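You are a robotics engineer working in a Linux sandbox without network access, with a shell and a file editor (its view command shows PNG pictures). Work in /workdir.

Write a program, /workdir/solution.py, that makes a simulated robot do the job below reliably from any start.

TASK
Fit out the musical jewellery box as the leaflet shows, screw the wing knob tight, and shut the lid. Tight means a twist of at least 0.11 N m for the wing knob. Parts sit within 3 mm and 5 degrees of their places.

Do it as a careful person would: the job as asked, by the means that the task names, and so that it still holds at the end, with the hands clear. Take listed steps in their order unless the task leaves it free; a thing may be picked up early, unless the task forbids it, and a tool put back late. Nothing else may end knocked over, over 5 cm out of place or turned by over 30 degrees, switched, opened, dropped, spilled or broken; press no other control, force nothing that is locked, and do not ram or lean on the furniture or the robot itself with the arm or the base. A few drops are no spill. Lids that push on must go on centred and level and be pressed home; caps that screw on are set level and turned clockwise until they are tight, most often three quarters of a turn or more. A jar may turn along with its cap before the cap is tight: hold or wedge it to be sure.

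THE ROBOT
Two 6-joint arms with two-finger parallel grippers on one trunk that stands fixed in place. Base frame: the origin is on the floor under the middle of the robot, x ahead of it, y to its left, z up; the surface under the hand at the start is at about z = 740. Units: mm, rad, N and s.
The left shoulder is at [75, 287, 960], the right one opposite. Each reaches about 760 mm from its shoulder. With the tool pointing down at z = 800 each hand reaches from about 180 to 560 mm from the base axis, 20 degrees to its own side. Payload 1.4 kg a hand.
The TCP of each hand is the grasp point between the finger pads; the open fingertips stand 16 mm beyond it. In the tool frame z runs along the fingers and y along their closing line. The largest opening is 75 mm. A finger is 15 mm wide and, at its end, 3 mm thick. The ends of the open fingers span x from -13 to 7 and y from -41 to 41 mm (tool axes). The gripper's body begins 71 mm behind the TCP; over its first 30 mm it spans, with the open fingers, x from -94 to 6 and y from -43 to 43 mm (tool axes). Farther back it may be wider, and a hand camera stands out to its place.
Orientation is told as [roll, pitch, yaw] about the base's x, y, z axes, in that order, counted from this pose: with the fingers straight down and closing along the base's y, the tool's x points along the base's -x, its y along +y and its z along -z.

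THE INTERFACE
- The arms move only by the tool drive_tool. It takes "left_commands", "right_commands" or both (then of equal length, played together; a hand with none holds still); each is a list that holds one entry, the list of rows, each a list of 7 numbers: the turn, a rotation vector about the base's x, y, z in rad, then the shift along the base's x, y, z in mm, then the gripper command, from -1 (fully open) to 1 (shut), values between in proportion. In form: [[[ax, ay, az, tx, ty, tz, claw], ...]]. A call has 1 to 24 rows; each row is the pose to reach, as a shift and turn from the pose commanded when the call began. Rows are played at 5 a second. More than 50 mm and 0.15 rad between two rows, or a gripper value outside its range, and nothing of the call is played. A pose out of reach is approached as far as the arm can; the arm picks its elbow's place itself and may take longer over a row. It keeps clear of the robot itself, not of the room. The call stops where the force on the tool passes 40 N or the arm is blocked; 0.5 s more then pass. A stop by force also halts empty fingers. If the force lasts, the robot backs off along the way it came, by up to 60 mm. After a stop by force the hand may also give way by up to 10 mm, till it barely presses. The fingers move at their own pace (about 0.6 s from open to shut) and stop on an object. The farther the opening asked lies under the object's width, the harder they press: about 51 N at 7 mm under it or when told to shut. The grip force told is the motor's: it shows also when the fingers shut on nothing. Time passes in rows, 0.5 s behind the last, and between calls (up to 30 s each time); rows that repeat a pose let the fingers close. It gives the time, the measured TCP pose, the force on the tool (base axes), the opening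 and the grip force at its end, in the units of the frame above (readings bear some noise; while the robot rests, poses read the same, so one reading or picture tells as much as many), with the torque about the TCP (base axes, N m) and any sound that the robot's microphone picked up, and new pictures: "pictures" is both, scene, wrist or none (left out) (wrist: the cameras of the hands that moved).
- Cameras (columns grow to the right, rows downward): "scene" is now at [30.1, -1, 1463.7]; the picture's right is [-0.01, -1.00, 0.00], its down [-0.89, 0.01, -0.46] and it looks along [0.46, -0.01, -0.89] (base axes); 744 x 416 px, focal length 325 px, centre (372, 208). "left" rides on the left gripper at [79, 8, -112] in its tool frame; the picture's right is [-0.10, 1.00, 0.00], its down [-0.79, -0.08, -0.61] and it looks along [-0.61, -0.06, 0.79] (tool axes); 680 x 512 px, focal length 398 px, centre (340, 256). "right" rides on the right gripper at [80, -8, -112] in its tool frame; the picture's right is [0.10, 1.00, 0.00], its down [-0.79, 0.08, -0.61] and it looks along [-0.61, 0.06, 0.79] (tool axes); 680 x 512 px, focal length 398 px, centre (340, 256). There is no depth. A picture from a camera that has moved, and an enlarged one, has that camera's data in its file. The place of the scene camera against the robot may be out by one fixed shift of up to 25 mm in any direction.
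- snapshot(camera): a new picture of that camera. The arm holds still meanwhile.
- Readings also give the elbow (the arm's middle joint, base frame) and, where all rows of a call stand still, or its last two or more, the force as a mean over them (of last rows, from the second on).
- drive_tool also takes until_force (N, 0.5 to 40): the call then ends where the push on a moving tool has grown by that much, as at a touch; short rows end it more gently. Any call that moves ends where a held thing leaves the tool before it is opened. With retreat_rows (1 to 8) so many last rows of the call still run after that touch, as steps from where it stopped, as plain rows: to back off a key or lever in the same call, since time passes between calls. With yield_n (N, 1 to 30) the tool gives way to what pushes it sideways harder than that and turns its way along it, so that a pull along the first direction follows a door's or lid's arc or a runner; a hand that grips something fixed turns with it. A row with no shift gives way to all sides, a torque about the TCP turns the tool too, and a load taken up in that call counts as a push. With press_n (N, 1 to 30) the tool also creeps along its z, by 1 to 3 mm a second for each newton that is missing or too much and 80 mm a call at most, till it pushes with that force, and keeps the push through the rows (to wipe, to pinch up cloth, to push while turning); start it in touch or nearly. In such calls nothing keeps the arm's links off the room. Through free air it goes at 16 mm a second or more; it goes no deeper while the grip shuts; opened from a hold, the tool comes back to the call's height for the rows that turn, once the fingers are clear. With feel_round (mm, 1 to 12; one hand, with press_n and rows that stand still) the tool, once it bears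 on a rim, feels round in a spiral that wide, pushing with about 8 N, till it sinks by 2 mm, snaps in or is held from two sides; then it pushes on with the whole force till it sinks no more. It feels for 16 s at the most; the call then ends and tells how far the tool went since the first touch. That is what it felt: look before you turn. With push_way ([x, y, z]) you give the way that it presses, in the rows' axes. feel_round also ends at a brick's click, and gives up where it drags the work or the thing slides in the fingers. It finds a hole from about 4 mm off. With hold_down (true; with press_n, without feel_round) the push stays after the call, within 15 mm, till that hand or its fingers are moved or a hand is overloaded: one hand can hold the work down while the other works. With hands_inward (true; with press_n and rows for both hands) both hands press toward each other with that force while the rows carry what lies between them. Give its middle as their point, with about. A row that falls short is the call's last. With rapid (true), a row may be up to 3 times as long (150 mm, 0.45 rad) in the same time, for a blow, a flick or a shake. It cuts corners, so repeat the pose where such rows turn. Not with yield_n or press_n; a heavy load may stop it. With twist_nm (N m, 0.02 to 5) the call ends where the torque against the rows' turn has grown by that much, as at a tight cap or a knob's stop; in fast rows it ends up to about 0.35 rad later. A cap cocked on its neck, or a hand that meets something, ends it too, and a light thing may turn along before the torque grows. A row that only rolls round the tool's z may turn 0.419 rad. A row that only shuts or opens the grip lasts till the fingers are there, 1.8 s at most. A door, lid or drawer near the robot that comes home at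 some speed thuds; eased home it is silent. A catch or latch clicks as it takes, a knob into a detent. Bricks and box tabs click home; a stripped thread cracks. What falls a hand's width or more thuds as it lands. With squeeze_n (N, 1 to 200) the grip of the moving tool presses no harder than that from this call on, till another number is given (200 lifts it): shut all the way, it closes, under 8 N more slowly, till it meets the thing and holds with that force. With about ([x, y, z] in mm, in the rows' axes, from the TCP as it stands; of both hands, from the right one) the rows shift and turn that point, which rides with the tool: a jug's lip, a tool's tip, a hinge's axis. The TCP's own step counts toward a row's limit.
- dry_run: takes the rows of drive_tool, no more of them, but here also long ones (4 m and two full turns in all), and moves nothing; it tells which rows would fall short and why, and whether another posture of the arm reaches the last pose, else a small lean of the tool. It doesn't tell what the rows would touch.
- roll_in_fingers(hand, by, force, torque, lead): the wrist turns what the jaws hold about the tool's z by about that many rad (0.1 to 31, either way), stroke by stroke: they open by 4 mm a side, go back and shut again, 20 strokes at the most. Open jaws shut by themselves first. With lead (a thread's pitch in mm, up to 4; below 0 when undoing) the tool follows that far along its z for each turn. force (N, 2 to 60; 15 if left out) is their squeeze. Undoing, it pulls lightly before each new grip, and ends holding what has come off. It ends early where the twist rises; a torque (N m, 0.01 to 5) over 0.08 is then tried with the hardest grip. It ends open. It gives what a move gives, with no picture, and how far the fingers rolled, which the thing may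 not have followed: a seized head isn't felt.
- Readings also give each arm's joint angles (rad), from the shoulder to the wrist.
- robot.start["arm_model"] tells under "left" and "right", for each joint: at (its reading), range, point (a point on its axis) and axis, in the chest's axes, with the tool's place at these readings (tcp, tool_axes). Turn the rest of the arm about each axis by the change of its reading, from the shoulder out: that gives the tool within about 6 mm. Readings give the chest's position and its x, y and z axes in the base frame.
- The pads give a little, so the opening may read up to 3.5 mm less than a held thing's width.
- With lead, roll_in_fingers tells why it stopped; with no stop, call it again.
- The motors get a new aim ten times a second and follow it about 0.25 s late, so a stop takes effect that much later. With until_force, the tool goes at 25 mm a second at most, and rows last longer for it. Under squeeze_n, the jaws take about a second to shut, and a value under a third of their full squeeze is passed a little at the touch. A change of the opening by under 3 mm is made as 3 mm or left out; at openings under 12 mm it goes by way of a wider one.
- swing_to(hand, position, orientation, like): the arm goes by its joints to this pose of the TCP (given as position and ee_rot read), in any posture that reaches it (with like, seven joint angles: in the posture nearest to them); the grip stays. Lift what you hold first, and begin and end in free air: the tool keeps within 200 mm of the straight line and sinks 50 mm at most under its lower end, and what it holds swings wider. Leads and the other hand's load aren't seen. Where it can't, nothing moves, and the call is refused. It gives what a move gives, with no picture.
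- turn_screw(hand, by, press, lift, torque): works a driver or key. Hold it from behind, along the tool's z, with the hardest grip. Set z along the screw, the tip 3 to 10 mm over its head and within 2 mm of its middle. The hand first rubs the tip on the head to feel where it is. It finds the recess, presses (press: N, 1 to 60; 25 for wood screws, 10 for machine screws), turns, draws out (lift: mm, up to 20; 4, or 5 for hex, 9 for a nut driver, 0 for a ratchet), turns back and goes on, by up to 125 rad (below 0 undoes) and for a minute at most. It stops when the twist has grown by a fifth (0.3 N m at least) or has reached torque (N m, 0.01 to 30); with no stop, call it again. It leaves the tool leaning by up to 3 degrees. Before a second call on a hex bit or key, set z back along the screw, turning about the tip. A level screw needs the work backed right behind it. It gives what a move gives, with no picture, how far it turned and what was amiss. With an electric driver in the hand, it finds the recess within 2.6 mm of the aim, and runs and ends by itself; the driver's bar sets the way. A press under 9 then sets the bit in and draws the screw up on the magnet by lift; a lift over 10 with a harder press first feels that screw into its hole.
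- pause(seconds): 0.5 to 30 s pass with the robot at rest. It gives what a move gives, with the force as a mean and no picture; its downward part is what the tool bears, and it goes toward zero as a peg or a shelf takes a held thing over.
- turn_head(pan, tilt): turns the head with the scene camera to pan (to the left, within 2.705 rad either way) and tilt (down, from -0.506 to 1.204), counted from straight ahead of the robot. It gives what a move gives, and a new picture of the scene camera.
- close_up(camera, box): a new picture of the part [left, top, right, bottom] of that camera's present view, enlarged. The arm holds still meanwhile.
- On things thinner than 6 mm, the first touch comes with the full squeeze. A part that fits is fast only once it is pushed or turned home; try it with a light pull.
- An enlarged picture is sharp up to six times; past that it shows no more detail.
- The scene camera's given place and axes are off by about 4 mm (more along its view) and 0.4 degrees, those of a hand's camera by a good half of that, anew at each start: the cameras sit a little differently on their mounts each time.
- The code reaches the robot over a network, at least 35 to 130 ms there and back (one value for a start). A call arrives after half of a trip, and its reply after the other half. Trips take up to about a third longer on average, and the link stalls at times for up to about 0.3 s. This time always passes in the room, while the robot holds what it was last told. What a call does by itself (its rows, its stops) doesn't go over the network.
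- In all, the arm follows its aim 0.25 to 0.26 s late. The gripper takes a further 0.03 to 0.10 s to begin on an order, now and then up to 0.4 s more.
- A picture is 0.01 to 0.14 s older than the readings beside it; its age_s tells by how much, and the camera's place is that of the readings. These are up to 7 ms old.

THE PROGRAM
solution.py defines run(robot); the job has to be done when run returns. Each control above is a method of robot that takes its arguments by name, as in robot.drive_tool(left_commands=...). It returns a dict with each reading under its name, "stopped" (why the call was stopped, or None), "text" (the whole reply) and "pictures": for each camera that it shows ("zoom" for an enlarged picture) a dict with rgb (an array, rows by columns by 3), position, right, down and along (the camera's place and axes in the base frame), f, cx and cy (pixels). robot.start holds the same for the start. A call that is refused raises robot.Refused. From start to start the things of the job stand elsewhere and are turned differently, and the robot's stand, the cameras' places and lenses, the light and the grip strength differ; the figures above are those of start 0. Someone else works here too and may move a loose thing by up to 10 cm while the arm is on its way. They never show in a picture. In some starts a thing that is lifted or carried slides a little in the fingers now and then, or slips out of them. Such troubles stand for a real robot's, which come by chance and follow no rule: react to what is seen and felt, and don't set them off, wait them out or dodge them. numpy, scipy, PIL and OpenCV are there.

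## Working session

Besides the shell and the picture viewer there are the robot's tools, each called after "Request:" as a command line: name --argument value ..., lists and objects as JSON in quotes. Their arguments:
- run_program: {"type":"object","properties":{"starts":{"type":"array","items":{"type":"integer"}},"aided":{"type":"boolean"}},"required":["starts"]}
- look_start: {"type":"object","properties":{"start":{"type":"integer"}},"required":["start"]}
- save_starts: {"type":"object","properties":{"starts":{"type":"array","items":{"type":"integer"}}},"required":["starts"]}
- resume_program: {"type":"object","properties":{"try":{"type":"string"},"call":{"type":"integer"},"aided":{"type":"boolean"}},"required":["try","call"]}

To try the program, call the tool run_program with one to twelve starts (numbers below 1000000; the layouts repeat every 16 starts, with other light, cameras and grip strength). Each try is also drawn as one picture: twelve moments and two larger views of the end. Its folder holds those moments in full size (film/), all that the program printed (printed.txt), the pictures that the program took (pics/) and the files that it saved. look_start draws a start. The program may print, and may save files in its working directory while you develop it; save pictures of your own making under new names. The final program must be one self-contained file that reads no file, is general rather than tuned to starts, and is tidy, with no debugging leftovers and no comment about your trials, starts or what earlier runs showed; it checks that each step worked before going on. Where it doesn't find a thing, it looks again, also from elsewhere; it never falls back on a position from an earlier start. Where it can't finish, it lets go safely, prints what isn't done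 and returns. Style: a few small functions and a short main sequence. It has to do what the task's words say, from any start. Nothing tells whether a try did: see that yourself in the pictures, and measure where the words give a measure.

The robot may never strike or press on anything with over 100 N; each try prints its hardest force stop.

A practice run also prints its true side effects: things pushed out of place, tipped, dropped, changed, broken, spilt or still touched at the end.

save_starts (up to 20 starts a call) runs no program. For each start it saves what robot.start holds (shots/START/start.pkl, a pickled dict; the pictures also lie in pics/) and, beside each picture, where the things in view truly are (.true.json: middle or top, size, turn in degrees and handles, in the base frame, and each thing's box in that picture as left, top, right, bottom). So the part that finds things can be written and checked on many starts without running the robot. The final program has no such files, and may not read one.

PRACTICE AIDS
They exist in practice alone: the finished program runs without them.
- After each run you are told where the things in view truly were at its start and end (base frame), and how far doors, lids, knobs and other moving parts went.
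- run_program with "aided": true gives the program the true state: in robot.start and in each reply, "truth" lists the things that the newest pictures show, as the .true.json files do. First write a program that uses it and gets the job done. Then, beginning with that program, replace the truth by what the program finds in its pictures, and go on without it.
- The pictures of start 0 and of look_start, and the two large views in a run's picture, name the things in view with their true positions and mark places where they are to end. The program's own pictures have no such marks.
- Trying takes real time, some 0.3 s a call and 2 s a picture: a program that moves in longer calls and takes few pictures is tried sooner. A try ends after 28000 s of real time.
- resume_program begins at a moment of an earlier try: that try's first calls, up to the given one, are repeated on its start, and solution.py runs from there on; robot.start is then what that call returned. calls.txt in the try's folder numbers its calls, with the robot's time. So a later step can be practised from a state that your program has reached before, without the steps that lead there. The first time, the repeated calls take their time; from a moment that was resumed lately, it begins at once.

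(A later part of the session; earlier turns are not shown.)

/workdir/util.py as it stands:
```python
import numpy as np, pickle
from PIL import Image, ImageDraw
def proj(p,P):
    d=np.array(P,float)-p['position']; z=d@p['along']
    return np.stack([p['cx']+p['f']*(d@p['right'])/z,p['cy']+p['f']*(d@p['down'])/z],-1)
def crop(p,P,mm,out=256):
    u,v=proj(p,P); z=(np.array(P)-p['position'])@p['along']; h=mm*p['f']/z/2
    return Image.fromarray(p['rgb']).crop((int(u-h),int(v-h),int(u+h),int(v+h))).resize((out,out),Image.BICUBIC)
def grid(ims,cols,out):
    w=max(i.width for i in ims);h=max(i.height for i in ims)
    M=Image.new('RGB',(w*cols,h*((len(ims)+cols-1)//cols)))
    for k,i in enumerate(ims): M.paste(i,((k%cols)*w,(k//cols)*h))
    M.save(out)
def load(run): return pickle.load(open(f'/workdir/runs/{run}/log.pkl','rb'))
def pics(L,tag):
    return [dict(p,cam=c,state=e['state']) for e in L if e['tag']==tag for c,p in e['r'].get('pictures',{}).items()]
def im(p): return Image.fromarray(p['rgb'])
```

```bash
cd /workdir; cat src/e_kit.py src/f_hand.py src/k_knob.py dev/link.py
```

```text
# ---------------------------------------------------------------- the job

def pinch(x, y, z, across, width, approach=move()):
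    """Fingertips that come down to a point of a thing and close across its x or y on that width."""
    return move(x, y, z) @ approach @ turn('z', np.pi / 2 * (across == 'x')) @ DOWN, width


@dataclass(frozen=True, eq=False)
class Kind:
    """How a sort of thing looks and how it is handled."""
    name: str
    shape: Shape
    colour: str = ''
    patch: float = 0  # the width of its patch of that colour
    share: float = 0  # of its silhouette that has the colour, at least
    merit: float = 0.47  # of a fit that is believed, at least
    pinches: tuple = ()
    squeeze: float = 50
    play: float = 0  # how far a pinch may be shifted along the pads
    entry: float = 25.5  # the height over its seat at which it has to be in line
    drop: float = 0  # the greatest height over its seat at which it may be let go
    proud: float = 4.5  # how far a corner may seem to stand up when it sits well
    twist: float = 0  # the turn that makes it fast on its seat
    twofold: bool = False  # whether it looks the same after half a turn
    rests: tuple = (move(),)  # the ways in which it lies at the start
    stands: bool = True  # whether it can be set down upright on the table


@dataclass(eq=False)
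class Thing:
    kind: Kind
    pose: np.ndarray = None  # None while it isn't known
    holder: 'Thing' = None  # the rack or the box that it is in
    slot: np.ndarray = None  # its pose on the holder
    lookout: tuple = None  # a hand, and its pose on the box, for a look at the thing in there
    fallen: bool = False
    glimpses: tuple = ()  # places where it may be, while it isn't known


SOFT = 5  # the squeeze for things that give
JEWEL_BOX = Kind('box', OPEN_BOX, 'walnut', 200, 0.3, 0.42)
LEAFLET_KIND = Kind('leaflet', LEAFLET)
DIVIDER_RACK = Kind('rack', RACK, 'wood', 110, 0.35)
PARTS_REST = Kind('rest', REST, 'wood', 60, 0.2, twofold=True)
LONG = Kind('long divider', LONG_DIVIDER, 'wood', 40, 0.4, 0.55, (pinch(0, 0, 12, 'y', 5.1),), play=14,
            twofold=True, stands=False)
SHORT = Kind('short divider', SHORT_DIVIDER, 'wood', 40, 0.4, 0.55, tuple(pinch(27 * s, 0, 12, 'y', 5.1) for s in BOTH),
             play=12, twofold=True, stands=False)
WORKS = Kind('movement', MOVEMENT, 'brass', 35, 0.12, 0.47, (pinch(0, 8, 14, 'x', 26),), entry=11)
PLATE = Kind('cover', COVER, 'brass', 50, 0.4, 0.55, (pinch(0, 0, 1, 'x', 62),), 25, 8, entry=12, drop=6, proud=2.8,
             rests=(move(z=14), move()))
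WING_KNOB = Kind('wing knob', KNOB, 'steel', 25, 0.1, 0.43,
                 (pinch(0, 0, 15.5, 'y', 4), pinch(0, -5, 3, 'x', 12, turn('x', -108 * DEG))), 30, entry=2.1,
                 twist=80 * DEG, twofold=True, rests=(move(z=9.9) @ turn('x', 108 * DEG), move()))
RING_ROLL = Kind('ring roll', ROLL, 'burgundy', 30, 0.4, 0.56, (pinch(0, 0, 19, 'y', 53), pinch(0, 0, 12, 'x', 20.7)),
                 SOFT, drop=17, twofold=True)
CUSHION = Kind('pillow', PILLOW, 'cream', 50, 0.25, 0.6, (pinch(0, 0, 19, 'y', 49), pinch(0, 0, 19, 'x', 62)),
               SOFT, 18, drop=16, twofold=True)
EARRING_PAD = Kind('earring pad', PAD, 'black', 55, 0.5, 0.5, (pinch(0, 0, 19, 'y', 51.8), pinch(0, 0, 19, 'x', 62)),
                   SOFT, 18, drop=16, twofold=True)

FLOOR, BAY = 6.2, 69.8  # the height of the box's floor, and how far out the middles of its end bays lie
SEATS = [(LONG, move(z=FLOOR)), *((SHORT, flat(35 * s, 0, np.pi / 2, FLOOR)) for s in BOTH), (WORKS, move(0, 29.5, FLOOR)),
         (PLATE, move(0, 29.5, 29.2)), (WING_KNOB, move(0, 37.5, 39.1)),
         *((RING_ROLL, move(x - BAY, -29.7, FLOOR)) for x in (-21.3, 21.3, 0)), (EARRING_PAD, move(BAY, -29.7, FLOOR)),
         *((CUSHION, move(BAY * s, 29.7, FLOOR)) for s in (-1, 1))]


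def laden(thing, things):
    """The shape of a thing together with the dividers that are in it."""
    riders = [(t.kind.shape, t.slot) for t in things if t.holder is thing and t.kind in (LONG, SHORT)]
    return joined((thing.kind.shape, move()), *riders) if riders else thing.kind.shape


def kit():
    """The things on the table, the box first."""
    rack = Thing(DIVIDER_RACK)
    return [Thing(JEWEL_BOX), Thing(LEAFLET_KIND), rack,
            *(Thing(kind, holder=rack, slot=move(0, y, 8.05)) for kind, y in ((LONG, 45), (SHORT, 0), (SHORT, -45))),
            *map(Thing, (PARTS_REST, PLATE, WORKS, CUSHION, CUSHION, EARRING_PAD, *[RING_ROLL] * 3, WING_KNOB))]


class Trouble(Exception):
    """A step went wrong, and things may no longer be where they were."""


class Link:
    """The robot, with its latest readings."""

    def __init__(self, robot):
        self.robot, self.state = robot, robot.start

    def call(self, name, **arguments):
        try:
            reply = getattr(self.robot, name)(**arguments)
        except self.robot.Refused as refusal:
            raise Trouble(f'{name} was refused: {refusal}')
        if 'left_position' in reply:
            self.state = reply
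        return reply


class Hand:
    """One arm with its camera.

    The joints stick and give, so they are aimed past their goals. The tool lies off its readings; what
    the camera shows of that is kept as an offset of the wrist's joints and a shift."""

    def __init__(self, link, side):
        self.link, self.side = link, side
        self.aim, self.in_step, self.claw, self.learnt = self.read, True, -1.0, False
        self.offset, self.shift, self.jolt = np.zeros(6), np.zeros(3), np.array([JOLT, JOLT])
        self.mount = inv(self.read) @ View(link.state['pictures'][side]).pose
        self.load = self.held = None  # the thing in the fingers and its pose in the tool frame
        self.grasped, self.width = None, 0.0  # that pose as it was meant, and the width that is pinched

    def reading(self, name):
        return self.link.state[f'{self.side}_{name}']

    @property
    def read(self):
        T = move(*self.reading('position'))
        T[:3, :3] = Rotation.from_euler('xyz', self.reading('ee_rot')).as_matrix()
        return T @ DOWN

    @property
    def q(self):
        return joints(self.side, self.read)

    @property
    def gap(self):
        return self.reading('finger_gap')

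    @property
    def pose(self):
        return self.place(self.q)

    @property
    def form(self):
        """The shape of the load, which may be squashed between the fingers."""
        kind = self.load.kind
        return squashed(kind.shape, abs(self.held[1, :3]).argmax(), round(self.gap / self.width, 2) if kind.squeeze == SOFT else 1)

    def place(self, q):
        return move(*self.shift) @ forward(self.side, q + self.offset)

    def solve(self, T):
        return joints(self.side, move(*-self.shift) @ T) - self.offset

    def correct(self, T):
        """Takes note that the tool truly is at T."""
        q = self.q
        self.offset[3:] = np.array(wrist_angles(self.side, SIDE[self.side] * q[0], T)) - q[3:] - (q[1] + q[2], 0, 0)
        self.shift += T[:3, 3] - self.pose[:3, 3]

    def resync(self):
        """After a move that was cut short, agrees with the robot again on the commanded pose; needs free air."""
        if not self.in_step:
            self.aim = self.read
            self.link.call('swing_to', hand=self.side, position=self.reading('position'), orientation=self.reading('ee_rot'))
            self.in_step = True

    def drive(self, poses, **options):
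        """One call that takes the tool through these commanded poses."""
        rows = [[*np.roll(between(self.aim, T), 3).tolist(), self.claw] for T in poses]
        reply = self.link.call('drive_tool', **{f'{self.side}_commands': [rows]}, **options)
        fault = reply['stopped'] or next((reply[key] for key in reply if 'out of reach' in key), None)
        self.aim, self.in_step = (self.read, False) if fault else (poses[-1], self.in_step)
        if fault and (self.load or 'left the tool' not in str(fault)):
            raise Trouble(f'a move was cut short: {fault}')

    def play(self, aims):
        """Takes the arm through these aims for its joints."""
        poses = [forward(self.side, np.clip(q, LOW + 0.005, HIGH - 0.005)) for q in aims]
        while poses:
            rows = [self.aim]
            while poses and len(rows) < 25:
                d = between(rows[-1], poses[0])
                n = int(max(norm(d[:3]) / 48, norm(d[3:]) / 0.145)) + 1
                rows.append(nudge(rows[-1], d / n) if n > 1 else poses.pop(0))
            self.drive(rows[1:])

    def follow(self, path, press=0.0):
        """Follows a path of joint angles, aiming ahead by what friction holds back, and to press down with so many N."""
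        path = np.array(path)
        if (path < LOW - 0.04).any() or (path > HIGH + 0.04).any():
            raise Trouble(f'the {self.side} hand does not reach there')
        ahead = path[np.minimum(np.arange(len(path)) + 2, len(path) - 1)] - np.vstack([self.q, path[:-1]])
        aims = path + 0.85 * SLACK * np.clip(ahead / 0.002, -1, 1) + [strain(self.side, q, (0, 0, -press)) for q in path]
        self.play([*aims, aims[-1]])

    def glide(self, T, step=10.0, press=0.0):
        """Goes to T along a straight line, at most step mm a row."""
        start = self.pose
        d = between(start, T)
        n = int(max(norm(d[:3]) / step, norm(d[3:]) / (0.005 * step))) + 1
        self.follow([self.solve(nudge(start, d * (k + 1) / n)) for k in range(n)], press)

    def tap(self, error, point):
        """Moves a point of the tool by a few mm with one jerk, too short for a sticking joint to slip far."""
        q, weights = self.q, np.array([1, 1, 0.7, 45, 45, 80])
        effects = levers(self.side, q, point) * weights
        wanted = np.linalg.solve(effects @ effects.T + np.diag([10, 10, 90, 10, 10, 10]) ** 2, effects @ (error * weights))
        wanted *= min(1, 0.014 / (abs(wanted).max() + 1e-9))
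        way = np.sign(wanted) * (abs(wanted) * np.linalg.norm(effects, axis=1) > 0.25)
        side = (way < 0).astype(int), np.arange(6)
        jerk = way * (self.jolt[side] + abs(wanted) / YIELD)
        while norm(between(self.aim, forward(self.side, q + jerk))[:3]) > 47.5 and jerk[1:3].any():
            jerk[1 + (abs(jerk[2]) > 0)] = 0
        self.play([q + jerk, q])
        self.jolt[side] += 0.55 * abs(np.sign(jerk)) * way * (q + wanted - self.q) / np.maximum(YIELD, 0.3)
        self.jolt = np.clip(self.jolt, JOLT - 0.016, JOLT + 0.014)

    def settle(self, T, within, point=move(z=TIP), over=(0, 0)):
        """Taps a point of the tool to within so many mm of its place at T, or of the shoulder's arc at these heights over it."""
        for count in range(12):
            error, arc = between(self.pose @ point, T @ point), levers(self.side, self.q, point)[1]
            error += arc / arc[2] * np.clip(-error[2], *over)
            if norm(error * (1, 1, 0.4, 15, 15, 60)) < within * (1 + 0.04 * count):
                break
            self.tap(error, point)

    def dip(self, depth, point):
        """Lowers the tool by the shoulder alone; the other joints stick, so that it keeps to a known arc."""
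        q = self.q
        swing = np.eye(6)[1] * (np.sign(depth) * SLACK[1] - depth / levers(self.side, q, point)[1, 2])
        self.play([q + share * swing for share in (0.4, 0.55, 0.7, 0.85, 1, 1)])

    def peck(self, place, over=5):
        """Lowers the load lightly through a place from over it; gives the height over there at which it comes to rest."""
        def height():
            return (self.pose @ self.held - place)[2, 3]

        if height() < over - 1:
            self.dip(height() - over - 3, self.held)
        self.settle(place @ inv(self.held), 0.45, self.held, (over - 1, over + 6))
        before = between(place, self.pose @ self.held)
        self.dip(height() + 11, self.held)
        note('peck', before, between(place, self.pose @ self.held), self.reading('contact_force')[2])
        return height()

    def rise(self, height, back=0):
        """Draws the tool back and up, and in or out as far as the arm needs for that."""
        ways = [move(*apply(turn('z', SIDE[self.side] * self.q[0]), (-inward, 0, share * height))) @ self.pose @ move(z=-share * back)
                for share in (1, 0.6, 0.3, 0) for inward in (0, 15, -15, 35, -35, 70)]
        self.glide(max(ways, key=lambda M: min(leeway(self.solve(M)), 0)), 8)

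    def grip(self, gap, squeeze=200):
        """Sets the fingers and waits till they have come to rest."""
        self.claw = float(np.clip(1 - gap / 37.5, -1, 1))
        for _ in range(7):
            before = self.gap
            self.drive([self.aim], squeeze_n=squeeze)
            if abs(self.gap - gap) < 1.5 or abs(self.gap - before) < 0.4 and self.reading('finger_force') > 0.3 * min(squeeze, 20):
                break

    def slacken(self):
        """Takes the strain off the joints."""
        self.play([self.q])

    def look(self):
        """A view from the camera, posed in the tool frame, with the fingers masked."""
        view = View(self.link.call('snapshot', camera=self.side)['pictures'][self.side])
        view.pose = self.mount
        view.mask = ~ndimage.maximum_filter(view.silhouette(Shape(fingers(self.gap + 3.5) + [RAIL], 50), np.eye(4)), 9)
        return view

    def seize(self, thing, hold):
        self.slacken()
        self.grip(0, thing.kind.squeeze)
        note('seize', self.gap, hold.width)
        if not hold.width * (0.6 if thing.kind.squeeze == SOFT else 0.92) - 2.5 < self.gap < hold.width + 4:
            thing.pose = None
            raise Trouble(f'the fingers missed the {thing.kind.name}')
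        self.load, self.held, self.grasped, self.width = thing, inv(hold.askew), inv(hold.grasp), hold.width

    def check_load(self, view):
        """Sees how the load sits in the fingers; bare steel may not show against the table."""
        T, support = locate(view, self.form, self.grasped, (2, 0.5, 1.5, 0.012, 0.04, 0.02, 0.6), 6,
                            [np.zeros(6), between(self.grasped, self.held)])
        if support < 0.5:
            slid, better = locate(view, self.form, self.held, (6, 0.5, 5, 0.02, 0.15, 0.03, 0.6), 12,
                                  [(0, 0, 0, 0, angle, 0) for angle in (0, -0.2, 0.2)])
            note('slid', support, better, between(self.grasped, slid))
            if better > max(support + 0.12, 0.35):
                self.grasped, T, support = slid, slid, better
        note('held', support, between(self.grasped, T))
        if support > 0.25:
            self.held = T
        elif self.load.kind.colour != 'steel' or self.gap < 0.5 * self.width:
            raise Trouble(f'the {self.load.kind.name} has slipped')

    def calibrate(self, views):
        """Finds how the camera sits on its mount from views of the open fingers."""
        shape, spread = Shape(fingers(75, FINGER[:3]), 1.5, 170), (3, 3, 3, 0.01, 0.01, 0.01)
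        for view in views:
            view.pose, view.mask = self.mount, np.ones_like(view.mask)
            view.blockers = [(Shape([block(-70, 20, -70, 70, -60, -46)], 50), np.eye(4), 0)]
        guesses = [np.eye(4)] + [T for view in views for T in slide_onto(view, shape, np.eye(4), 6, grain=0.6, keep=2)]
        fits = [refine(views, shape, T, spread, (8, 6, 4, 3, 2, 2), np.eye(4)) for T in guesses]
        self.mount = inv(max(fits, key=lambda fit: fit[1])[0]) @ self.mount


# ---------------------------------------------------------------- the wing knob

TIGHT = 0.2  # N m of twist beyond that of the free-running knob
ROLLS = np.linspace(0, np.pi, 13)  # the rolls in a stroke at which the twist is read
LAG = 60 * DEG  # how far the wings may trail the fingers and still be taken between them


def spanner(knob, hand, lean):
    """The pose of fingertips that stand over the knob, leaning outward, and the gap that its wings need."""
    gap = 14 + 8 * np.tan(lean)
    T = flat(*knob[:2, 3], bearing(hand, knob), knob[2, 3] + 16 + (gap / 2 - 2) * np.sin(lean))
    return T @ turn('y', -lean) @ DOWN @ move(z=3 - TIP), gap


def stroke_plan(bench, knob):
    """The hand, the lean and the first roll for the easiest half turns of the knob."""
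    def cost(hand, lean, first):
        poses = [spanner(knob.pose, hand, lean)[0] @ turn('z', first + roll) for roll in ROLLS[::2]]
        room = min(leeway(hand.solve(raised(T, height))) for T in poses for height in (-5, 30))
        free = room > 0.03 and all(clearance(T, 44, bench.obstacles(hand, knob)) > 2 for T in poses)
        return (0.1 / room) ** 2 + (lean / 0.25) ** 2 + (norm((hand.pose - knob.pose)[:3, 3]) > 150) if free else np.inf

    plan = min(product(bench.hands, np.radians(range(0, 36, 5)), np.radians((-110, -90, -70))), key=lambda plan: cost(*plan))
    if cost(*plan) == np.inf:
        raise Trouble('no hand can turn the wing knob')
    return plan


def stroke(hand, path, usual):
    """Rolls the tool along the rest of a path, reading the twist; true if that rises by enough over the usual one."""
    for (start, end), twists in zip(pairwise(path), usual):
        hand.follow(np.linspace(start, end, 3)[1:])
        twist = abs(hand.reading('torque') @ hand.read[:3, 2])
        if twist > np.median(twists or 0.12) + TIGHT:
            note('tight', len(usual), twist, twists)
            return True
        twists.append(twist)
    note('stroke', [round(float(u[-1]), 2) for u in usual if u])
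    return False


def rehearse(bench, hand, tools):
    """Goes through the poses of a stroke in the air, backward; gives what the joints are off by, against the first pose."""
    paths = []
    bench.reach(hand, tools()[-1])
    for k in (-1, len(ROLLS) // 2, 0):
        hand.follow(np.linspace(hand.q, hand.solve(raised(tools()[k], 30)), 16)[1:])
        bench.sight(hand, bench.box, 15 if k < 0 else 8)
        paths.append(np.array([hand.solve(T) for T in tools()]))
    shares = np.array([np.interp(ROLLS, ROLLS[::6], row) for row in np.eye(3)[::-1]])
    return (shares[..., None] * paths).sum(0) - paths[-1]


def tighten(bench, knob):
    """Screws the knob down by half turns, its wings loose between the fingers, till it twice refuses to go on."""
    hand, lean, first = stroke_plan(bench, knob)
    note('strokes', hand.side, lean / DEG, first / DEG)

    def tools():
        return [spanner(knob.pose, hand, lean)[0] @ turn('z', first + roll) for roll in ROLLS]

    hand.grip(44)
    mend, usual, refusals = rehearse(bench, hand, tools), [[] for _ in ROLLS], 0
    note('mend', [between(T, hand.place(hand.solve(T) + d)) for T, d in zip(tools(), mend)][6], [between(T, hand.place(hand.solve(T) + d)) for T, d in zip(tools(), mend)][12])
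    for _ in range(30):
        found, support = bench.inspect(hand, knob)
        if support < 0.35:
            knob.holder, knob.pose, knob.fallen = None, None, True
            raise Trouble('the wing knob is not on its stud')
        height = np.clip(knob.slot[2, 3] + 0.3 * (found - knob.pose)[2, 3] - 0.3, 34, 39)
        knob.slot = flat(*knob.slot[:2, 3], heading(inv(bench.box.pose) @ found), height)
        knob.pose = bench.box.pose @ knob.slot
        if refusals == 2:
            hand.rise(30)
            return
        wings = inv(tools()[0]) @ found
        start = np.searchsorted(ROLLS, (np.arctan2(wings[1, 0], wings[0, 0]) + LAG) % np.pi - LAG)
        path = [hand.solve(T) for T in tools()] + mend
        hand.follow([*np.linspace(hand.q, path[0], 4)[1:], *path[1:start + 1]])
        hand.grip(spanner(knob.pose, hand, lean)[1])
        refusals = refusals + 1 if stroke(hand, path[start:], usual[start:]) else 0
        hand.slacken()
        hand.grip(44)
        note('start', int(start)); spy(bench, hand, 'yaw')
        hand.follow(path[np.argmin(np.linalg.norm(path - hand.q, axis=1))::-1])
    raise Trouble('the wing knob does not get tight')


def screw_on(bench, kind, seat):
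    tighten(bench, fit(bench, kind, seat))


import pickle, time, sys
np.set_printoptions(suppress=True,linewidth=200,precision=2)
LOG=[]; TAG=[None]; NOTES=open('notes.txt','w'); STATE=[None]; TRUTH={}
def dd(d): return np.r_[d[:3],d[3:]/DEG].round(1)
def note(*a):
    f=lambda x: ' '.join('%.1f'%v for v in dd(x)).join('[]') if isinstance(x,np.ndarray) and x.shape==(6,) else '%.2f'%x if isinstance(x,float) else str(x)
    print('%d %.0fs'%(len(LOG),STATE[0]['time'] if STATE[0] else 0),*map(f,a),file=NOTES,flush=True)
_call=Link.call
def _logged(s,name,**kw):
    try: r=_call(s,name,**kw)
    except Trouble as t: note('REFUSED',t); raise
    STATE[0]=s.state
    if r.get('sound'): note('SOUND',r['sound'])
    if r.get('stopped'): note('STOPPED',r['stopped'])
    LOG.append(dict(name=name,kw=kw,r={k:v for k,v in r.items() if k!='pictures'})); return r
Link.call=_logged
FITS=[]
_locate=locate
def locate(view,shape,T,spread,reach,*a,**k):
    out=_locate(view,shape,T,spread,reach,*a,**k)
    img=view.rgb.copy(); img[~view.mask]=img[~view.mask]//2+60
    _,_,uv,nm=outline(view,shape,out[0])
    if len(uv):
        off,w=match_edges(view,uv,nm,2)
        for p,o,ww in zip(uv,off,w): cv2.circle(img,tuple(np.round(p*16).astype(int).tolist()),14,(0,255,0) if ww>0.2 and abs(o)<1 else (255,0,255),-1,cv2.LINE_AA,4)
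    cv2.imwrite('fit%03d_%d.jpg'%(len(LOG),len(FITS)),img[...,::-1])
    FITS.append(dict(n=len(LOG),rgb=cv2.imencode('.png',view.rgb)[1],f=view.f,centre=view.centre,pose=view.pose,mask=np.packbits(view.mask),solids=shape.solids,T=T,spread=spread,reach=reach,out=out,blockers=[(b.solids,M,m) for b,M,m in view.blockers]))
    return out
def save(): pickle.dump(LOG,open('log.pkl','wb')); pickle.dump(FITS,open('fits.pkl','wb'))
def truth(r,name):
    t=r.get('truth',[]); t=t['things'] if isinstance(t,dict) else t
    return [x for x in t if x['name']==name]

SKIP=(); CK={}; BASE=[0]
def checkpoint(b,tag):
    CK[tag]=dict(n=len(LOG)+BASE[0],rise=b.rise,ground=b.ground,things=[dict(pose=t.pose,slot=t.slot,fallen=t.fallen,lookout=t.lookout and (t.lookout[0].side,t.lookout[1]),holder=t.holder and b.things.index(t.holder)) for t in b.things],
        hands=[{**{k:v for k,v in vars(h).items() if k not in('link','load','form')},'load':h.load and b.things.index(h.load)} for h in b.hands])
    note('CHECKPOINT',tag,CK[tag]['n']); pickle.dump(CK,open('ck.pkl','wb'))
def restore(robot,blob):
    import base64,zlib
    cks=pickle.loads(zlib.decompress(base64.b64decode(blob))); b=Bench.__new__(Bench); b.link=Link(robot); b.things=kit(); b.box=b.things[0]; c=cks
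    b.rise,b.ground,BASE[0]=c['rise'],c['ground'],c['n']; b.hands=[]; b.home=None
    for t,d in zip(b.things,c['things']): vars(t).update(d); t.holder=None if d['holder'] is None else b.things[d['holder']]
    for d in c['hands']:
        h=Hand.__new__(Hand); h.jolt=np.array([JOLT,JOLT]); d.pop('form',0); vars(h).update(d); h.link=b.link; h.load=None if d['load'] is None else b.things[d['load']]; b.hands.append(h)
    for t in b.things: t.lookout=t.lookout and (b.hands[t.lookout[0]=='right'],t.lookout[1])
    return b
NM={'box':'jewellery box','rack':'divider rack','rest':'parts rest','movement':'music movement','cover':'movement cover','pillow':'watch pillow'}
def tell(b,thing):
    if 'truth' not in b.link.robot.start: return
    hand=min(b.hands,key=lambda h:abs(h.pose[1,3]))
    r=b.link.call('snapshot',camera=hand.side); bx=truth(r,'jewellery box')
    if thing is None:
        note('TRUTH lid',[t.get('now') for t in truth(r,'jewellery box glass lid')],[(t['centre'],t['yaw']) for t in bx]); return
    for t in truth(r,NM.get(thing.kind.name,thing.kind.name)):
        if bx:
            B=flat(*bx[0]['centre'][:2],bx[0]['yaw']*DEG); p=apply(inv(B),t['centre'])
            if norm(p[:2]-thing.slot[:2,3])<15: note('TRUTH',t['name'],p.round(1),round((t['yaw']-bx[0]['yaw']+45)%90-45),{k:v for k,v in t.items() if k not in('name','size','box','centre','yaw')})
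def run(robot,first=0,last=99):
    b=restore(robot,BLOB) if 'BLOB' in globals() else Bench(robot); todo=list(enumerate(steps()))[FIRST if 'BLOB' in globals() else first:last]; todo=[t for t in todo if t[0] not in SKIP]
    try:
        while todo:
            checkpoint(b,str(todo[0][0])); note('STEP',todo[0][1][0])
            if not attempt(b,todo[0][1][1]): break
            todo.pop(0); save()
        attempt(b,stand_clear); print('left:',[t[1][0] for t in todo])
    finally: save()
def spy(b,hand,tag):
    if 'truth' not in b.link.robot.start: return
    r=b.link.call('snapshot',camera=hand.side); bx=truth(r,'jewellery box')
    if bx:
        B=inv(flat(*bx[0]['centre'][:2],bx[0]['yaw']*DEG))
        note('SPY',tag,[(n[-5:],apply(B,t['centre']).round(1)[:2].tolist(),t['yaw'],t.get('foot_top_z')) for n in('wing knob',) for t in truth(r,n)])
```

```bash
cd /workdir; cut -c1-150 runs/045_start52/notes.txt | sed -n 120,294p
```

```text
277 406s seize 17.20 20.70
280 410s held 0.90 [-1.4 0.1 -1.0 0.0 -1.0 0.1]
280 410s way ring roll 6.54 [('right', False, 20.7, 0, 0), ('right', 1, 20.7, 36.7, 0)]
283 424s held 0.89 [-1.4 0.1 -0.9 0.1 -0.7 0.1]
289 433s way ring roll 4.40 [('left', 0, 53, 73, 0), ('left', 0, 53, 69, 10)]
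296 454s sight ring roll 0.85 [-1.0 -7.1 -0.4 -0.5 0.9 0.2]
298 456s sight ring roll 0.89 [-1.1 -1.3 0.5 -0.1 0.1 -0.1]
306 465s seize 44.20 53
309 469s held 0.86 [-1.9 -0.1 -2.4 -0.1 -1.8 0.1]
309 469s way ring roll 5.51 [('left', False, 53, 0, 0), ('left', 2, 53, 69, 12)]
312 478s held 0.63 [-2.1 0.1 -1.5 -0.0 -0.0 -0.2]
312 478s sight box 0.70 [-3.9 2.0 -2.4 1.2 -0.3 -0.3]
315 482s held 0.58 [-2.3 0.5 -1.0 -0.0 0.5 0.2]
315 482s sight box 0.71 [0.5 -0.4 1.5 -0.1 -0.2 -0.2]
319 490s peck [2.1 -1.1 5.1 -0.1 -0.3 -0.1] [-4.0 0.7 -10.4 0.7 1.6 -0.1] 0.60
320 491s down 0 [-1.3 0.4 8.5 0.2 0.6 -0.0]
322 492s held 0.53 [-2.1 -0.1 -1.3 -0.1 1.0 -0.1]
322 492s sight box 0.69 [0.5 1.8 -0.9 0.2 0.0 0.3]
322 492s release [-2.3 -1.4 9.1 0.5 0.6 -0.1]
327 499s sight box 0.71 [-2.7 0.3 1.1 -0.1 0.0 1.0]
327 499s inspect ring roll 0.73 [-0.5 0.6 0.4 -0.3 -0.0 -0.6]
327 499s proud 0.45
328 499s TRUTH ring roll [-70.9 -30.4  23. ] -1 {'tilt': 0, 'foot_top_z': [746.0, 779.0]}
328 499s CHECKPOINT 9 328
328 499s STEP fit the earring pad
328 499s way earring pad inf None
328 499s way earring pad inf None
328 499s way earring pad 13.46 [('right', 55, 51.8, 75, 0), ('right', 55, 51.8, 67.8, 0)]
334 545s sight earring pad 0.63 [-0.9 -2.0 2.6 -0.6 -0.1 -0.4]
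336 547s sight earring pad 0.47 [-0.9 1.4 1.5 0.1 -0.2 -0.0]
345 558s seize 38.70 51.80
348 562s slid 0.29 0.48 [-1.1 -11.9 -1.0 19.3 -1.3 -3.6]
348 562s held 0.48 [0.0 0.0 0.0 0.0 0.0 0.0]
348 562s way earring pad 21.80 [('right', False, 51.8, 0, 0), ('left', 50, 51.8, 67.8, 14)]
350 573s slid 0.26 0.28 [5.5 0.2 1.2 0.1 2.1 -0.8]
350 573s held 0.26 [5.0 -0.2 1.8 -0.1 1.5 -0.3]
355 583s pass 0.26 [-3.5 2.4 -1.4 -1.7 0.2 -0.3]
355 583s TROUBLE the earring pad is not to be seen in the right hand
356 583s TRUTH lid [180.0] [([513.0, 61.0, 757.0], -82.0)]
359 587s slid 0.28 0.28 [5.5 -0.5 1.1 -0.2 1.8 -0.6]
359 587s held 0.28 [4.8 -0.1 1.5 -0.2 1.7 1.1]
359 587s way earring pad 21.82 [('right', False, 51.8, 0, 0), ('left', 50, 51.8, 67.8, 14)]
363 602s slid 0.18 0.32 [10.2 -0.1 2.9 0.4 17.5 1.6]
363 602s held 0.18 [6.5 -0.1 2.4 -0.1 1.8 -0.0]
363 602s TROUBLE the earring pad has slipped
364 602s TRUTH lid [180.0] [([513.0, 61.0, 757.0], -82.0)]
366 605s slid 0.26 0.29 [9.5 0.0 3.2 0.2 15.1 1.2]
366 605s held 0.26 [-4.2 0.3 -1.5 0.1 -1.3 -0.6]
366 605s way earring pad 21.78 [('right', False, 51.8, 0, 0), ('left', 50, 51.8, 67.8, 14)]
368 614s slid 0.26 0.26 [4.9 0.4 1.2 0.8 1.8 -1.0]
368 614s held 0.26 [4.3 -0.3 1.6 -0.2 0.8 -0.1]
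373 624s pass 0.23 [-1.6 0.6 -0.1 -0.7 -0.2 -1.4]
373 624s TROUBLE the earring pad is not to be seen in the right hand
374 624s TRUTH lid [180.0] [([513.0, 61.0, 757.0], -82.0)]
377 628s slid 0.27 0.27 [4.8 -0.4 0.6 -0.1 0.9 -0.3]
377 628s held 0.27 [3.9 -0.2 1.7 0.2 0.9 -0.2]
398 657s survey []
401 678s learn left 0.75 [-7.2 0.9 -2.5 0.2 0.3 0.2]
406 694s learn right 0.75 [-2.3 1.2 -0.8 0.2 0.5 -0.1]
406 694s way earring pad 6.58 [('left', 20, 62, 75, 0), ('left', 20, 62, 75, 10)]
412 713s sight earring pad 0.72 [-2.5 -5.0 1.3 0.2 0.5 0.1]
414 715s sight earring pad 0.73 [-0.5 -0.4 0.5 0.2 -0.1 -0.0]
421 723s seize 46.60 62
424 727s held 0.73 [-0.9 -0.2 -1.2 -0.0 -0.2 -0.1]
424 727s way earring pad 7.07 [('left', False, 62, 0, 0), ('left', 20, 62, 75, 11)]
427 737s held 0.73 [-0.4 -0.1 -1.9 -0.1 0.1 -0.2]
427 737s sight box 0.70 [0.0 -1.5 -1.2 -0.6 -0.2 0.1]
430 742s held 0.71 [-0.3 -0.1 -2.1 -0.1 0.2 -0.2]
430 742s sight box 0.67 [0.3 -0.7 1.3 -0.2 -0.2 -0.0]
434 750s peck [2.4 -1.6 8.4 -0.3 -0.2 0.1] [-0.9 1.5 -3.9 0.4 0.9 0.2] 1.60
435 751s down 0 [-0.9 0.8 8.6 0.4 0.2 -0.0]
437 752s held 0.73 [-0.8 -0.1 -1.6 -0.1 -0.2 -0.2]
437 752s sight box 0.67 [-0.4 -0.1 -0.7 0.1 0.1 0.1]
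437 752s release [0.1 1.5 9.1 0.4 -0.3 0.0]
442 760s sight box 0.70 [1.8 -2.6 0.8 0.0 -0.2 0.7]
442 760s inspect earring pad 0.73 [-1.3 1.2 0.3 -0.3 0.3 -0.3]
442 760s proud 0.61
443 760s TRUTH earring pad [ 68.5 -29.8  21. ] 0 {'tilt': 0, 'foot_top_z': [746.0, 776.0]}
443 760s CHECKPOINT 10 443
443 760s STEP fit the pillow
443 760s way pillow 8.84 [('right', 20, 49, 69, 0), ('right', 20, 49, 65, 0)]
449 786s sight pillow 0.78 [-3.0 -2.6 -0.5 -0.2 0.3 -0.4]
451 788s sight pillow 0.74 [-0.5 -0.4 -0.3 0.0 0.1 -0.1]
457 795s seize 35.90 49
460 799s held 0.67 [-0.2 0.0 -1.1 -0.0 -0.0 -0.1]
460 799s way pillow 7.91 [('right', False, 49, 0, 0), ('right', 20, 49, 65, 0)]
462 808s held 0.73 [-0.4 -0.0 -1.5 0.0 -0.7 0.1]
468 818s way pillow 5.60 [('left', 20, 62, 75, 0), ('left', 20, 62, 75, 10)]
475 837s sight pillow 0.82 [4.4 -5.1 -1.6 0.2 0.4 -0.0]
477 839s sight pillow 0.78 [-1.0 -0.9 0.1 0.0 -0.0 -0.1]
485 848s seize 47.70 62
488 852s held 0.79 [-1.6 -0.0 -0.4 -0.0 -0.6 -0.0]
488 852s way pillow 5.62 [('left', False, 62, 0, 0), ('left', 19, 62, 75, 11)]
491 860s held 0.82 [1.3 -0.0 1.6 0.0 0.5 -0.1]
491 860s sight box 0.70 [-1.7 3.4 -2.0 0.1 -0.2 0.2]
494 864s held 0.82 [1.2 0.1 1.8 -0.0 0.4 -0.3]
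494 864s sight box 0.69 [1.1 0.6 1.4 0.0 -0.2 -0.1]
508 883s peck [3.1 -0.2 5.8 -0.3 -0.7 0.1] [-0.4 1.1 -3.7 0.0 0.4 0.1] 3.00
509 884s down 0 [-1.3 -0.0 9.9 -0.0 0.0 0.0]
511 885s held 0.75 [1.2 0.0 1.3 0.1 0.1 -0.4]
511 885s sight box 0.67 [-1.8 -2.2 -0.4 0.1 0.2 -0.1]
511 885s release [0.4 2.9 11.3 -0.2 -0.4 0.2]
516 893s sight box 0.69 [1.6 0.8 1.1 -0.2 -0.2 0.0]
516 893s inspect pillow 0.93 [1.4 1.4 1.7 -0.1 0.3 0.1]
516 893s proud 1.86
517 893s TRUTH watch pillow [-71.2  32.2  23. ] 0 {'tilt': 0, 'foot_top_z': [746.0, 781.0]}
517 893s CHECKPOINT 11 517
517 893s STEP fit the pillow
517 893s way pillow 10.85 [('right', 20, 49, 69, 0), ('right', 20, 49, 65, 0)]
522 915s sight pillow 0.81 [-3.5 -1.4 -0.3 -0.3 0.0 -0.0]
524 917s sight pillow 0.77 [-0.3 0.2 -0.1 -0.1 -0.1 -0.0]
532 926s seize 36.10 49
535 930s held 0.68 [-0.4 0.1 -0.1 0.1 -0.1 0.3]
535 930s way pillow 10.15 [('right', False, 49, 0, 0), ('right', 20, 49, 65, 0)]
537 940s held 0.67 [-0.5 0.0 -0.1 0.2 -0.2 0.2]
543 949s way pillow 7.84 [('right', 30, 62, 75, 0), ('right', 30, 62, 75, 10)]
547 958s sight pillow 0.83 [1.6 0.4 -0.1 0.4 0.2 0.2]
549 960s sight pillow 0.72 [0.1 -1.5 -0.2 0.0 -0.1 -0.0]
557 968s seize 46.40 62
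560 972s held 0.76 [-0.4 0.0 -0.0 0.2 -0.4 0.3]
560 972s way pillow 6.81 [('right', False, 62, 0, 0), ('right', 30, 62, 75, 10)]
563 980s held 0.79 [-0.3 -0.0 -0.0 0.2 -0.3 -0.0]
563 980s sight box 0.70 [-2.6 -0.8 -0.3 -0.1 -0.6 -0.0]
566 985s held 0.85 [-0.4 -0.0 -0.0 0.1 -0.8 -0.0]
566 985s sight box 0.66 [0.4 0.5 1.8 0.0 -0.1 0.0]
572 994s peck [2.0 1.4 6.8 0.5 -0.9 0.1] [-1.9 -0.8 -7.1 -0.3 0.3 0.1] 1.50
573 996s down 0 [0.5 1.2 14.2 0.1 -0.2 0.2]
574 997s down 3 [-3.8 -2.7 2.8 -0.4 0.7 -0.1]
576 998s held 0.71 [-0.5 -0.1 0.0 0.1 -0.3 -0.2]
576 998s sight box 0.66 [0.0 -1.5 -0.4 0.0 0.2 -0.4]
576 998s release [-2.9 -0.7 4.7 -0.5 0.8 0.4]
588 1016s sight box 0.37 [-8.9 -9.8 5.2 -3.0 0.4 0.5]
588 1016s inspect pillow 0.51 [0.7 -1.8 1.0 0.5 0.2 0.4]
588 1016s proud 1.36
589 1016s TRUTH watch pillow [67.8 27.6 38. ] -1 {'tilt': 3, 'foot_top_z': [758.0, 797.0]}
589 1016s CHECKPOINT 12 589
589 1016s STEP shut the lid
592 1033s head lid 0.35 180.00 [0.9 -51.9 -0.4 -0.0 0.1 -5.2]
592 1033s lid plan [486. -16.] inf []
592 1033s lid plan [458. -18.] inf []
592 1033s lid plan [426. -20.] 10.06 (140, 'left')
592 1033s lid plan [396. -21.] 9.46 (140, 'right')
592 1033s lid plan [366. -23.] 7.67 (112, 'left')
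596 1071s sight box 0.40 [7.0 -46.0 -2.7 0.4 -0.3 0.4]
598 1078s sight box 0.79 [0.2 -28.8 0.3 -0.2 -0.0 -0.3]
598 1078s TROUBLE the left hand does not reach there
599 1078s TRUTH lid [180.0] [([508.0, -79.0, 757.0], -87.0)]
604 1093s head lid 0.74 180.00 [-2.8 1.0 0.1 -0.2 0.2 -0.3]
604 1093s lid plan [490. -90.] inf []
604 1093s lid plan [462. -91.] 20.07 (152, 'right')
604 1093s lid plan [430. -93.] 9.68 (140, 'right')
604 1093s lid plan [400. -95.] 8.32 (140, 'right')
604 1093s lid plan [370. -97.] 7.80 (126, 'right')
608 1131s sight box 0.76 [3.9 -4.9 -4.2 2.3 0.2 0.3]
610 1134s sight box 0.74 [-0.8 -0.1 0.9 0.2 0.2 0.1]
620 1148s lid grip 6.80 40.80
629 1166s head lid 0.70 180.00 [13.3 5.4 0.5 -0.1 0.2 -4.1]
629 1166s lid plan [384. -91.] 8.01 (126, 'right')
633 1192s sight box 0.78 [2.9 -5.6 -4.3 0.3 -0.2 0.6]
635 1195s sight box 0.77 [-1.0 0.2 0.2 0.2 -0.1 0.1]
642 1205s lid grip 6.80 30.60
644 1210s TRUTH lid [128.9] [([401.0, -83.0, 757.0], -91.0)]
646 1211s head lid 0.72 129.00 [-1.9 3.1 -0.1 0.0 -0.0 -1.0]
650 1228s lid 0.53 128.00 [-0.0 -2.4 2.5 -0.6 0.1 0.2]
660 1240s TRUTH lid [128.3] [([401.0, -83.0, 757.0], -91.0)]
683 1273s lid 0.52 49.00 [-3.6 -3.8 3.4 0.9 0.4 1.6]
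684 1273s TRUTH lid [50.8] [([394.0, -87.0, 757.0], -89.0)]
703 1296s TRUTH lid [14.7] [([394.0, -87.0, 757.0], -89.0)]
705 1298s TRUTH lid [11.0] [([394.0, -87.0, 757.0], -89.0)]
707 1300s TRUTH lid [7.0] [([394.0, -87.0, 757.0], -89.0)]
709 1303s TRUTH lid [3.9] [([394.0, -87.0, 757.0], -89.0)]
714 1313s head lid 0.70 0.00 [-7.4 -4.3 -0.5 -0.1 0.1 2.5]
714 1313s CHECKPOINT 13 714
714 1313s STEP put the box back
726 1347s head lid 0.73 0.00 [-18.0 -1.8 -0.7 -0.0 0.1 0.2]
```

```bash
cd /workdir; python3 - <<'E'
import pickle,numpy as np
L=pickle.load(open('runs/045_start52/log.pkl','rb'))
for i in range(570,593):
    l=L[i]; r=l['r']; k=l['kw']
    n=len(k.get('right_commands',k.get('left_commands',[[]]))[0])
    print(i+1,l['name'],n,[s for s in k if 'comm' in s],r.get('time'),r.get('right_position'),r.get('right_ee_rot'),r.get('right_finger_gap'),r.get('right_contact_force'),r.get('stopped'),r.get('sound'))
    t=r.get('truth')
    if t:
        t=t['things'] if isinstance(t,dict) else t
        print('     ',[(x['name'][:9],x['centre'],x['yaw']) for x in t if x['name'] in('jewellery box','watch pillow')])
E
cat dev/fh.py; cat runs/045_start52/printed.txt | head -20
```

```text
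571 drive_tool 2 ['right_commands'] 992.5 [545.6, 0.0, 819.6] [0.056, -0.561, 0.094] 46.4 [0.9, 1.3, 0.3] None None
      [('jewellery', [513.0, 58.0, 757.0], -82.0), ('watch pil', [555.0, -4.0, 796.0], -81.0), ('watch pil', [535.0, 133.0, 763.0], 98.0)]
572 drive_tool 6 ['right_commands'] 994.3 [542.5, -1.6, 805.7] [0.042, -0.538, 0.101] 46.4 [-2.2, -0.8, 1.5] None None
      [('jewellery', [513.0, 58.0, 757.0], -82.0), ('watch pil', [551.0, -6.0, 782.0], -81.0), ('watch pil', [535.0, 133.0, 763.0], 98.0)]
573 drive_tool 5 ['right_commands'] 995.9 [544.5, 0.1, 801.5] [0.049, -0.548, 0.099] 46.5 [0.8, 0.6, 1.7] None None
      [('jewellery', [513.0, 58.0, 757.0], -82.0), ('watch pil', [554.0, -5.0, 778.0], -81.0), ('watch pil', [535.0, 133.0, 763.0], 98.0)]
574 drive_tool 3 ['right_commands'] 997.1 [540.9, -3.4, 790.1] [0.04, -0.531, 0.099] 46.4 [1.3, 1.2, 2.6] None None
      [('jewellery', [513.0, 58.0, 757.0], -82.0), ('watch pil', [550.0, -8.0, 768.0], -82.0), ('watch pil', [535.0, 133.0, 763.0], 98.0)]
575 drive_tool 1 ['right_commands'] 997.9 [541.3, -3.1, 791.4] [0.04, -0.532, 0.099] 46.5 [0.2, -0.4, 0.0] None None
      [('jewellery', [513.0, 58.0, 757.0], -82.0), ('watch pil', [550.0, -8.0, 768.0], -82.0), ('watch pil', [535.0, 133.0, 763.0], 98.0)]
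576 snapshot 0 [] None None None None None None None
      [('jewellery', [513.0, 58.0, 757.0], -82.0), ('watch pil', [550.0, -8.0, 768.0], -82.0), ('watch pil', [535.0, 133.0, 763.0], 98.0)]
577 drive_tool 1 ['right_commands'] 1001.1 [541.3, -3.1, 791.6] [0.04, -0.532, 0.099] 46.4 [-0.7, -0.7, -0.4] None None
      [('jewellery', [513.0, 58.0, 757.0], -82.0), ('watch pil', [550.0, -8.0, 768.0], -82.0), ('watch pil', [535.0, 133.0, 763.0], 98.0)]
578 drive_tool 1 ['right_commands'] 1006.7 [541.3, -2.4, 791.6] [0.044, -0.533, 0.098] 59.6 [0.5, 0.2, -0.1] None None
      [('jewellery', [513.0, 58.0, 757.0], -82.0), ('watch pil', [550.0, -7.0, 764.0], -82.0), ('watch pil', [535.0, 132.0, 763.0], 98.0)]
579 drive_tool 1 ['right_commands'] 1007.5 [541.3, -2.4, 791.6] [0.044, -0.533, 0.098] 59.6 [0.2, -0.1, 1.3] None None
      [('jewellery', [513.0, 58.0, 757.0], -82.0), ('watch pil', [550.0, -7.0, 764.0], -82.0), ('watch pil', [535.0, 133.0, 763.0], 98.0)]
580 drive_tool 1 ['right_commands'] 1008.3 [541.3, -2.4, 791.6] [0.044, -0.533, 0.098] 59.6 [0.6, -0.5, -0.4] None None
      [('jewellery', [513.0, 58.0, 757.0], -82.0), ('watch pil', [550.0, -7.0, 764.0], -82.0), ('watch pil', [535.0, 133.0, 763.0], 98.0)]
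581 drive_tool 1 ['right_commands'] 1009.1 [541.3, -2.4, 791.6] [0.044, -0.533, 0.098] 59.6 [0.3, 0.5, 0.6] None None
      [('jewellery', [513.0, 58.0, 757.0], -82.0), ('watch pil', [550.0, -7.0, 764.0], -82.0), ('watch pil', [535.0, 133.0, 763.0], 98.0)]
582 drive_tool 1 ['right_commands'] 1009.9 [541.3, -2.4, 791.6] [0.044, -0.533, 0.098] 59.6 [0.1, -0.6, 0.4] None None
      [('jewellery', [513.0, 58.0, 757.0], -82.0), ('watch pil', [550.0, -7.0, 764.0], -82.0), ('watch pil', [535.0, 133.0, 763.0], 98.0)]
583 drive_tool 1 ['right_commands'] 1010.6 [541.3, -2.4, 791.6] [0.044, -0.533, 0.098] 59.6 [0.9, 1.0, 0.1] None None
      [('jewellery', [513.0, 58.0, 757.0], -82.0), ('watch pil', [550.0, -7.0, 764.0], -82.0), ('watch pil', [535.0, 133.0, 763.0], 98.0)]
584 drive_tool 1 ['right_commands'] 1011.5 [541.3, -2.4, 791.6] [0.044, -0.533, 0.098] 59.7 [-0.5, 0.3, 0.2] None None
      [('jewellery', [513.0, 58.0, 757.0], -82.0), ('watch pil', [550.0, -7.0, 764.0], -82.0), ('watch pil', [535.0, 133.0, 763.0], 98.0)]
585 drive_tool 4 ['right_commands'] 1012.8 [540.3, -2.0, 793.2] [0.045, -0.531, 0.092] 59.7 [-1.9, -0.8, -3.5] None None
      [('jewellery', [513.0, 58.0, 757.0], -82.0), ('watch pil', [549.0, -7.0, 764.0], -82.0), ('watch pil', [535.0, 133.0, 764.0], 98.0)]
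586 drive_tool 7 ['right_commands'] 1014.9 [531.1, -7.9, 803.3] [0.017, -0.475, 0.1] 59.7 [0.0, 0.4, -6.5] None None
      [('jewellery', [502.0, 51.0, 765.0], -82.0), ('watch pil', [538.0, -14.0, 772.0], -82.0), ('watch pil', [525.0, 126.0, 767.0], 98.0)]
587 drive_tool 4 ['right_commands'] 1016.2 [527.4, -15.8, 807.6] [-0.007, -0.445, 0.129] 59.8 [4.2, 1.7, 0.4] None None
      [('jewellery', [496.0, 42.0, 769.0], -81.0), ('watch pil', [533.0, -22.0, 778.0], -81.0), ('watch pil', [517.0, 117.0, 769.0], 99.0)]
588 snapshot 0 [] None None None None None None None
      [('jewellery', [496.0, 41.0, 769.0], -81.0), ('watch pil', [533.0, -22.0, 778.0], -81.0), ('watch pil', [517.0, 117.0, 769.0], 99.0)]
589 snapshot 0 [] None None None None None None None
      [('jewellery', [497.0, 41.0, 766.0], -80.0), ('watch pil', [536.0, -21.0, 778.0], -81.0), ('watch pil', [517.0, 117.0, 767.0], 100.0)]
590 drive_tool 24 ['right_commands'] 1031.7 [191.5, -499.8, 992.8] [-0.025, -0.459, -0.918] 75.0 [2.7, 0.2, 1.4] None None
      [('jewellery', [508.0, -79.0, 757.0], -87.0), ('watch pil', [542.0, -148.0, 775.0], -87.0), ('watch pil', [535.0, -8.0, 763.0], 94.0)]
591 turn_head 0 [] 1032.8 [191.6, -499.6, 992.7] [-0.024, -0.459, -0.916] 75.0 [3.0, -1.1, 2.0] None None
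      [('jewellery', [508.0, -79.0, 757.0], -87.0), ('watch pil', [542.0, -148.0, 775.0], -87.0), ('watch pil', [535.0, -8.0, 763.0], 94.0)]
592 close_up 0 [] None None None None None None None
      [('jewellery', [508.0, -79.0, 757.0], -87.0), ('watch pil', [542.0, -148.0, 775.0], -87.0), ('watch pil', [535.0, -8.0, 763.0], 94.0)]
593 drive_tool 1 ['left_commands'] 1063.9 [189.7, -498.3, 990.4] [-0.023, -0.452, -0.92] 75.0 [0.9, -1.6, 2.0] None None
      [('jewellery', [508.0, -79.0, 757.0], -87.0), ('watch pil', [542.0, -148.0, 775.0], -87.0), ('watch pil', [535.0, -8.0, 763.0], 94.0)]
import sys,glob,pickle
sys.path.insert(0,'/workdir')
from util import *
run=sys.argv[1]; w=int(sys.argv[2]); box=tuple(map(int,sys.argv[3].split(','))); ims=[]
for a in sys.argv[4:]:
    n,k=(a.split(':')+['0'])[:2]
    f=sorted(glob.glob(f'/workdir/runs/{run}/fit{int(n):03d}_*.jpg'),key=lambda f:int(f.split('_')[-1][:-4]))[int(k)]
    i=Image.open(f).crop(box); i=i.resize((w,w*i.height//i.width),Image.LANCZOS); ImageDraw.Draw(i).text((3,3),a,fill=(255,255,0)); ims.append(i)
grid(ims,min(len(ims),1400//w),'/tmp/a.png')
the earring pad is not to be seen in the right hand
the earring pad has slipped
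the earring pad is not to be seen in the right hand
the left hand does not reach there
left: []
```

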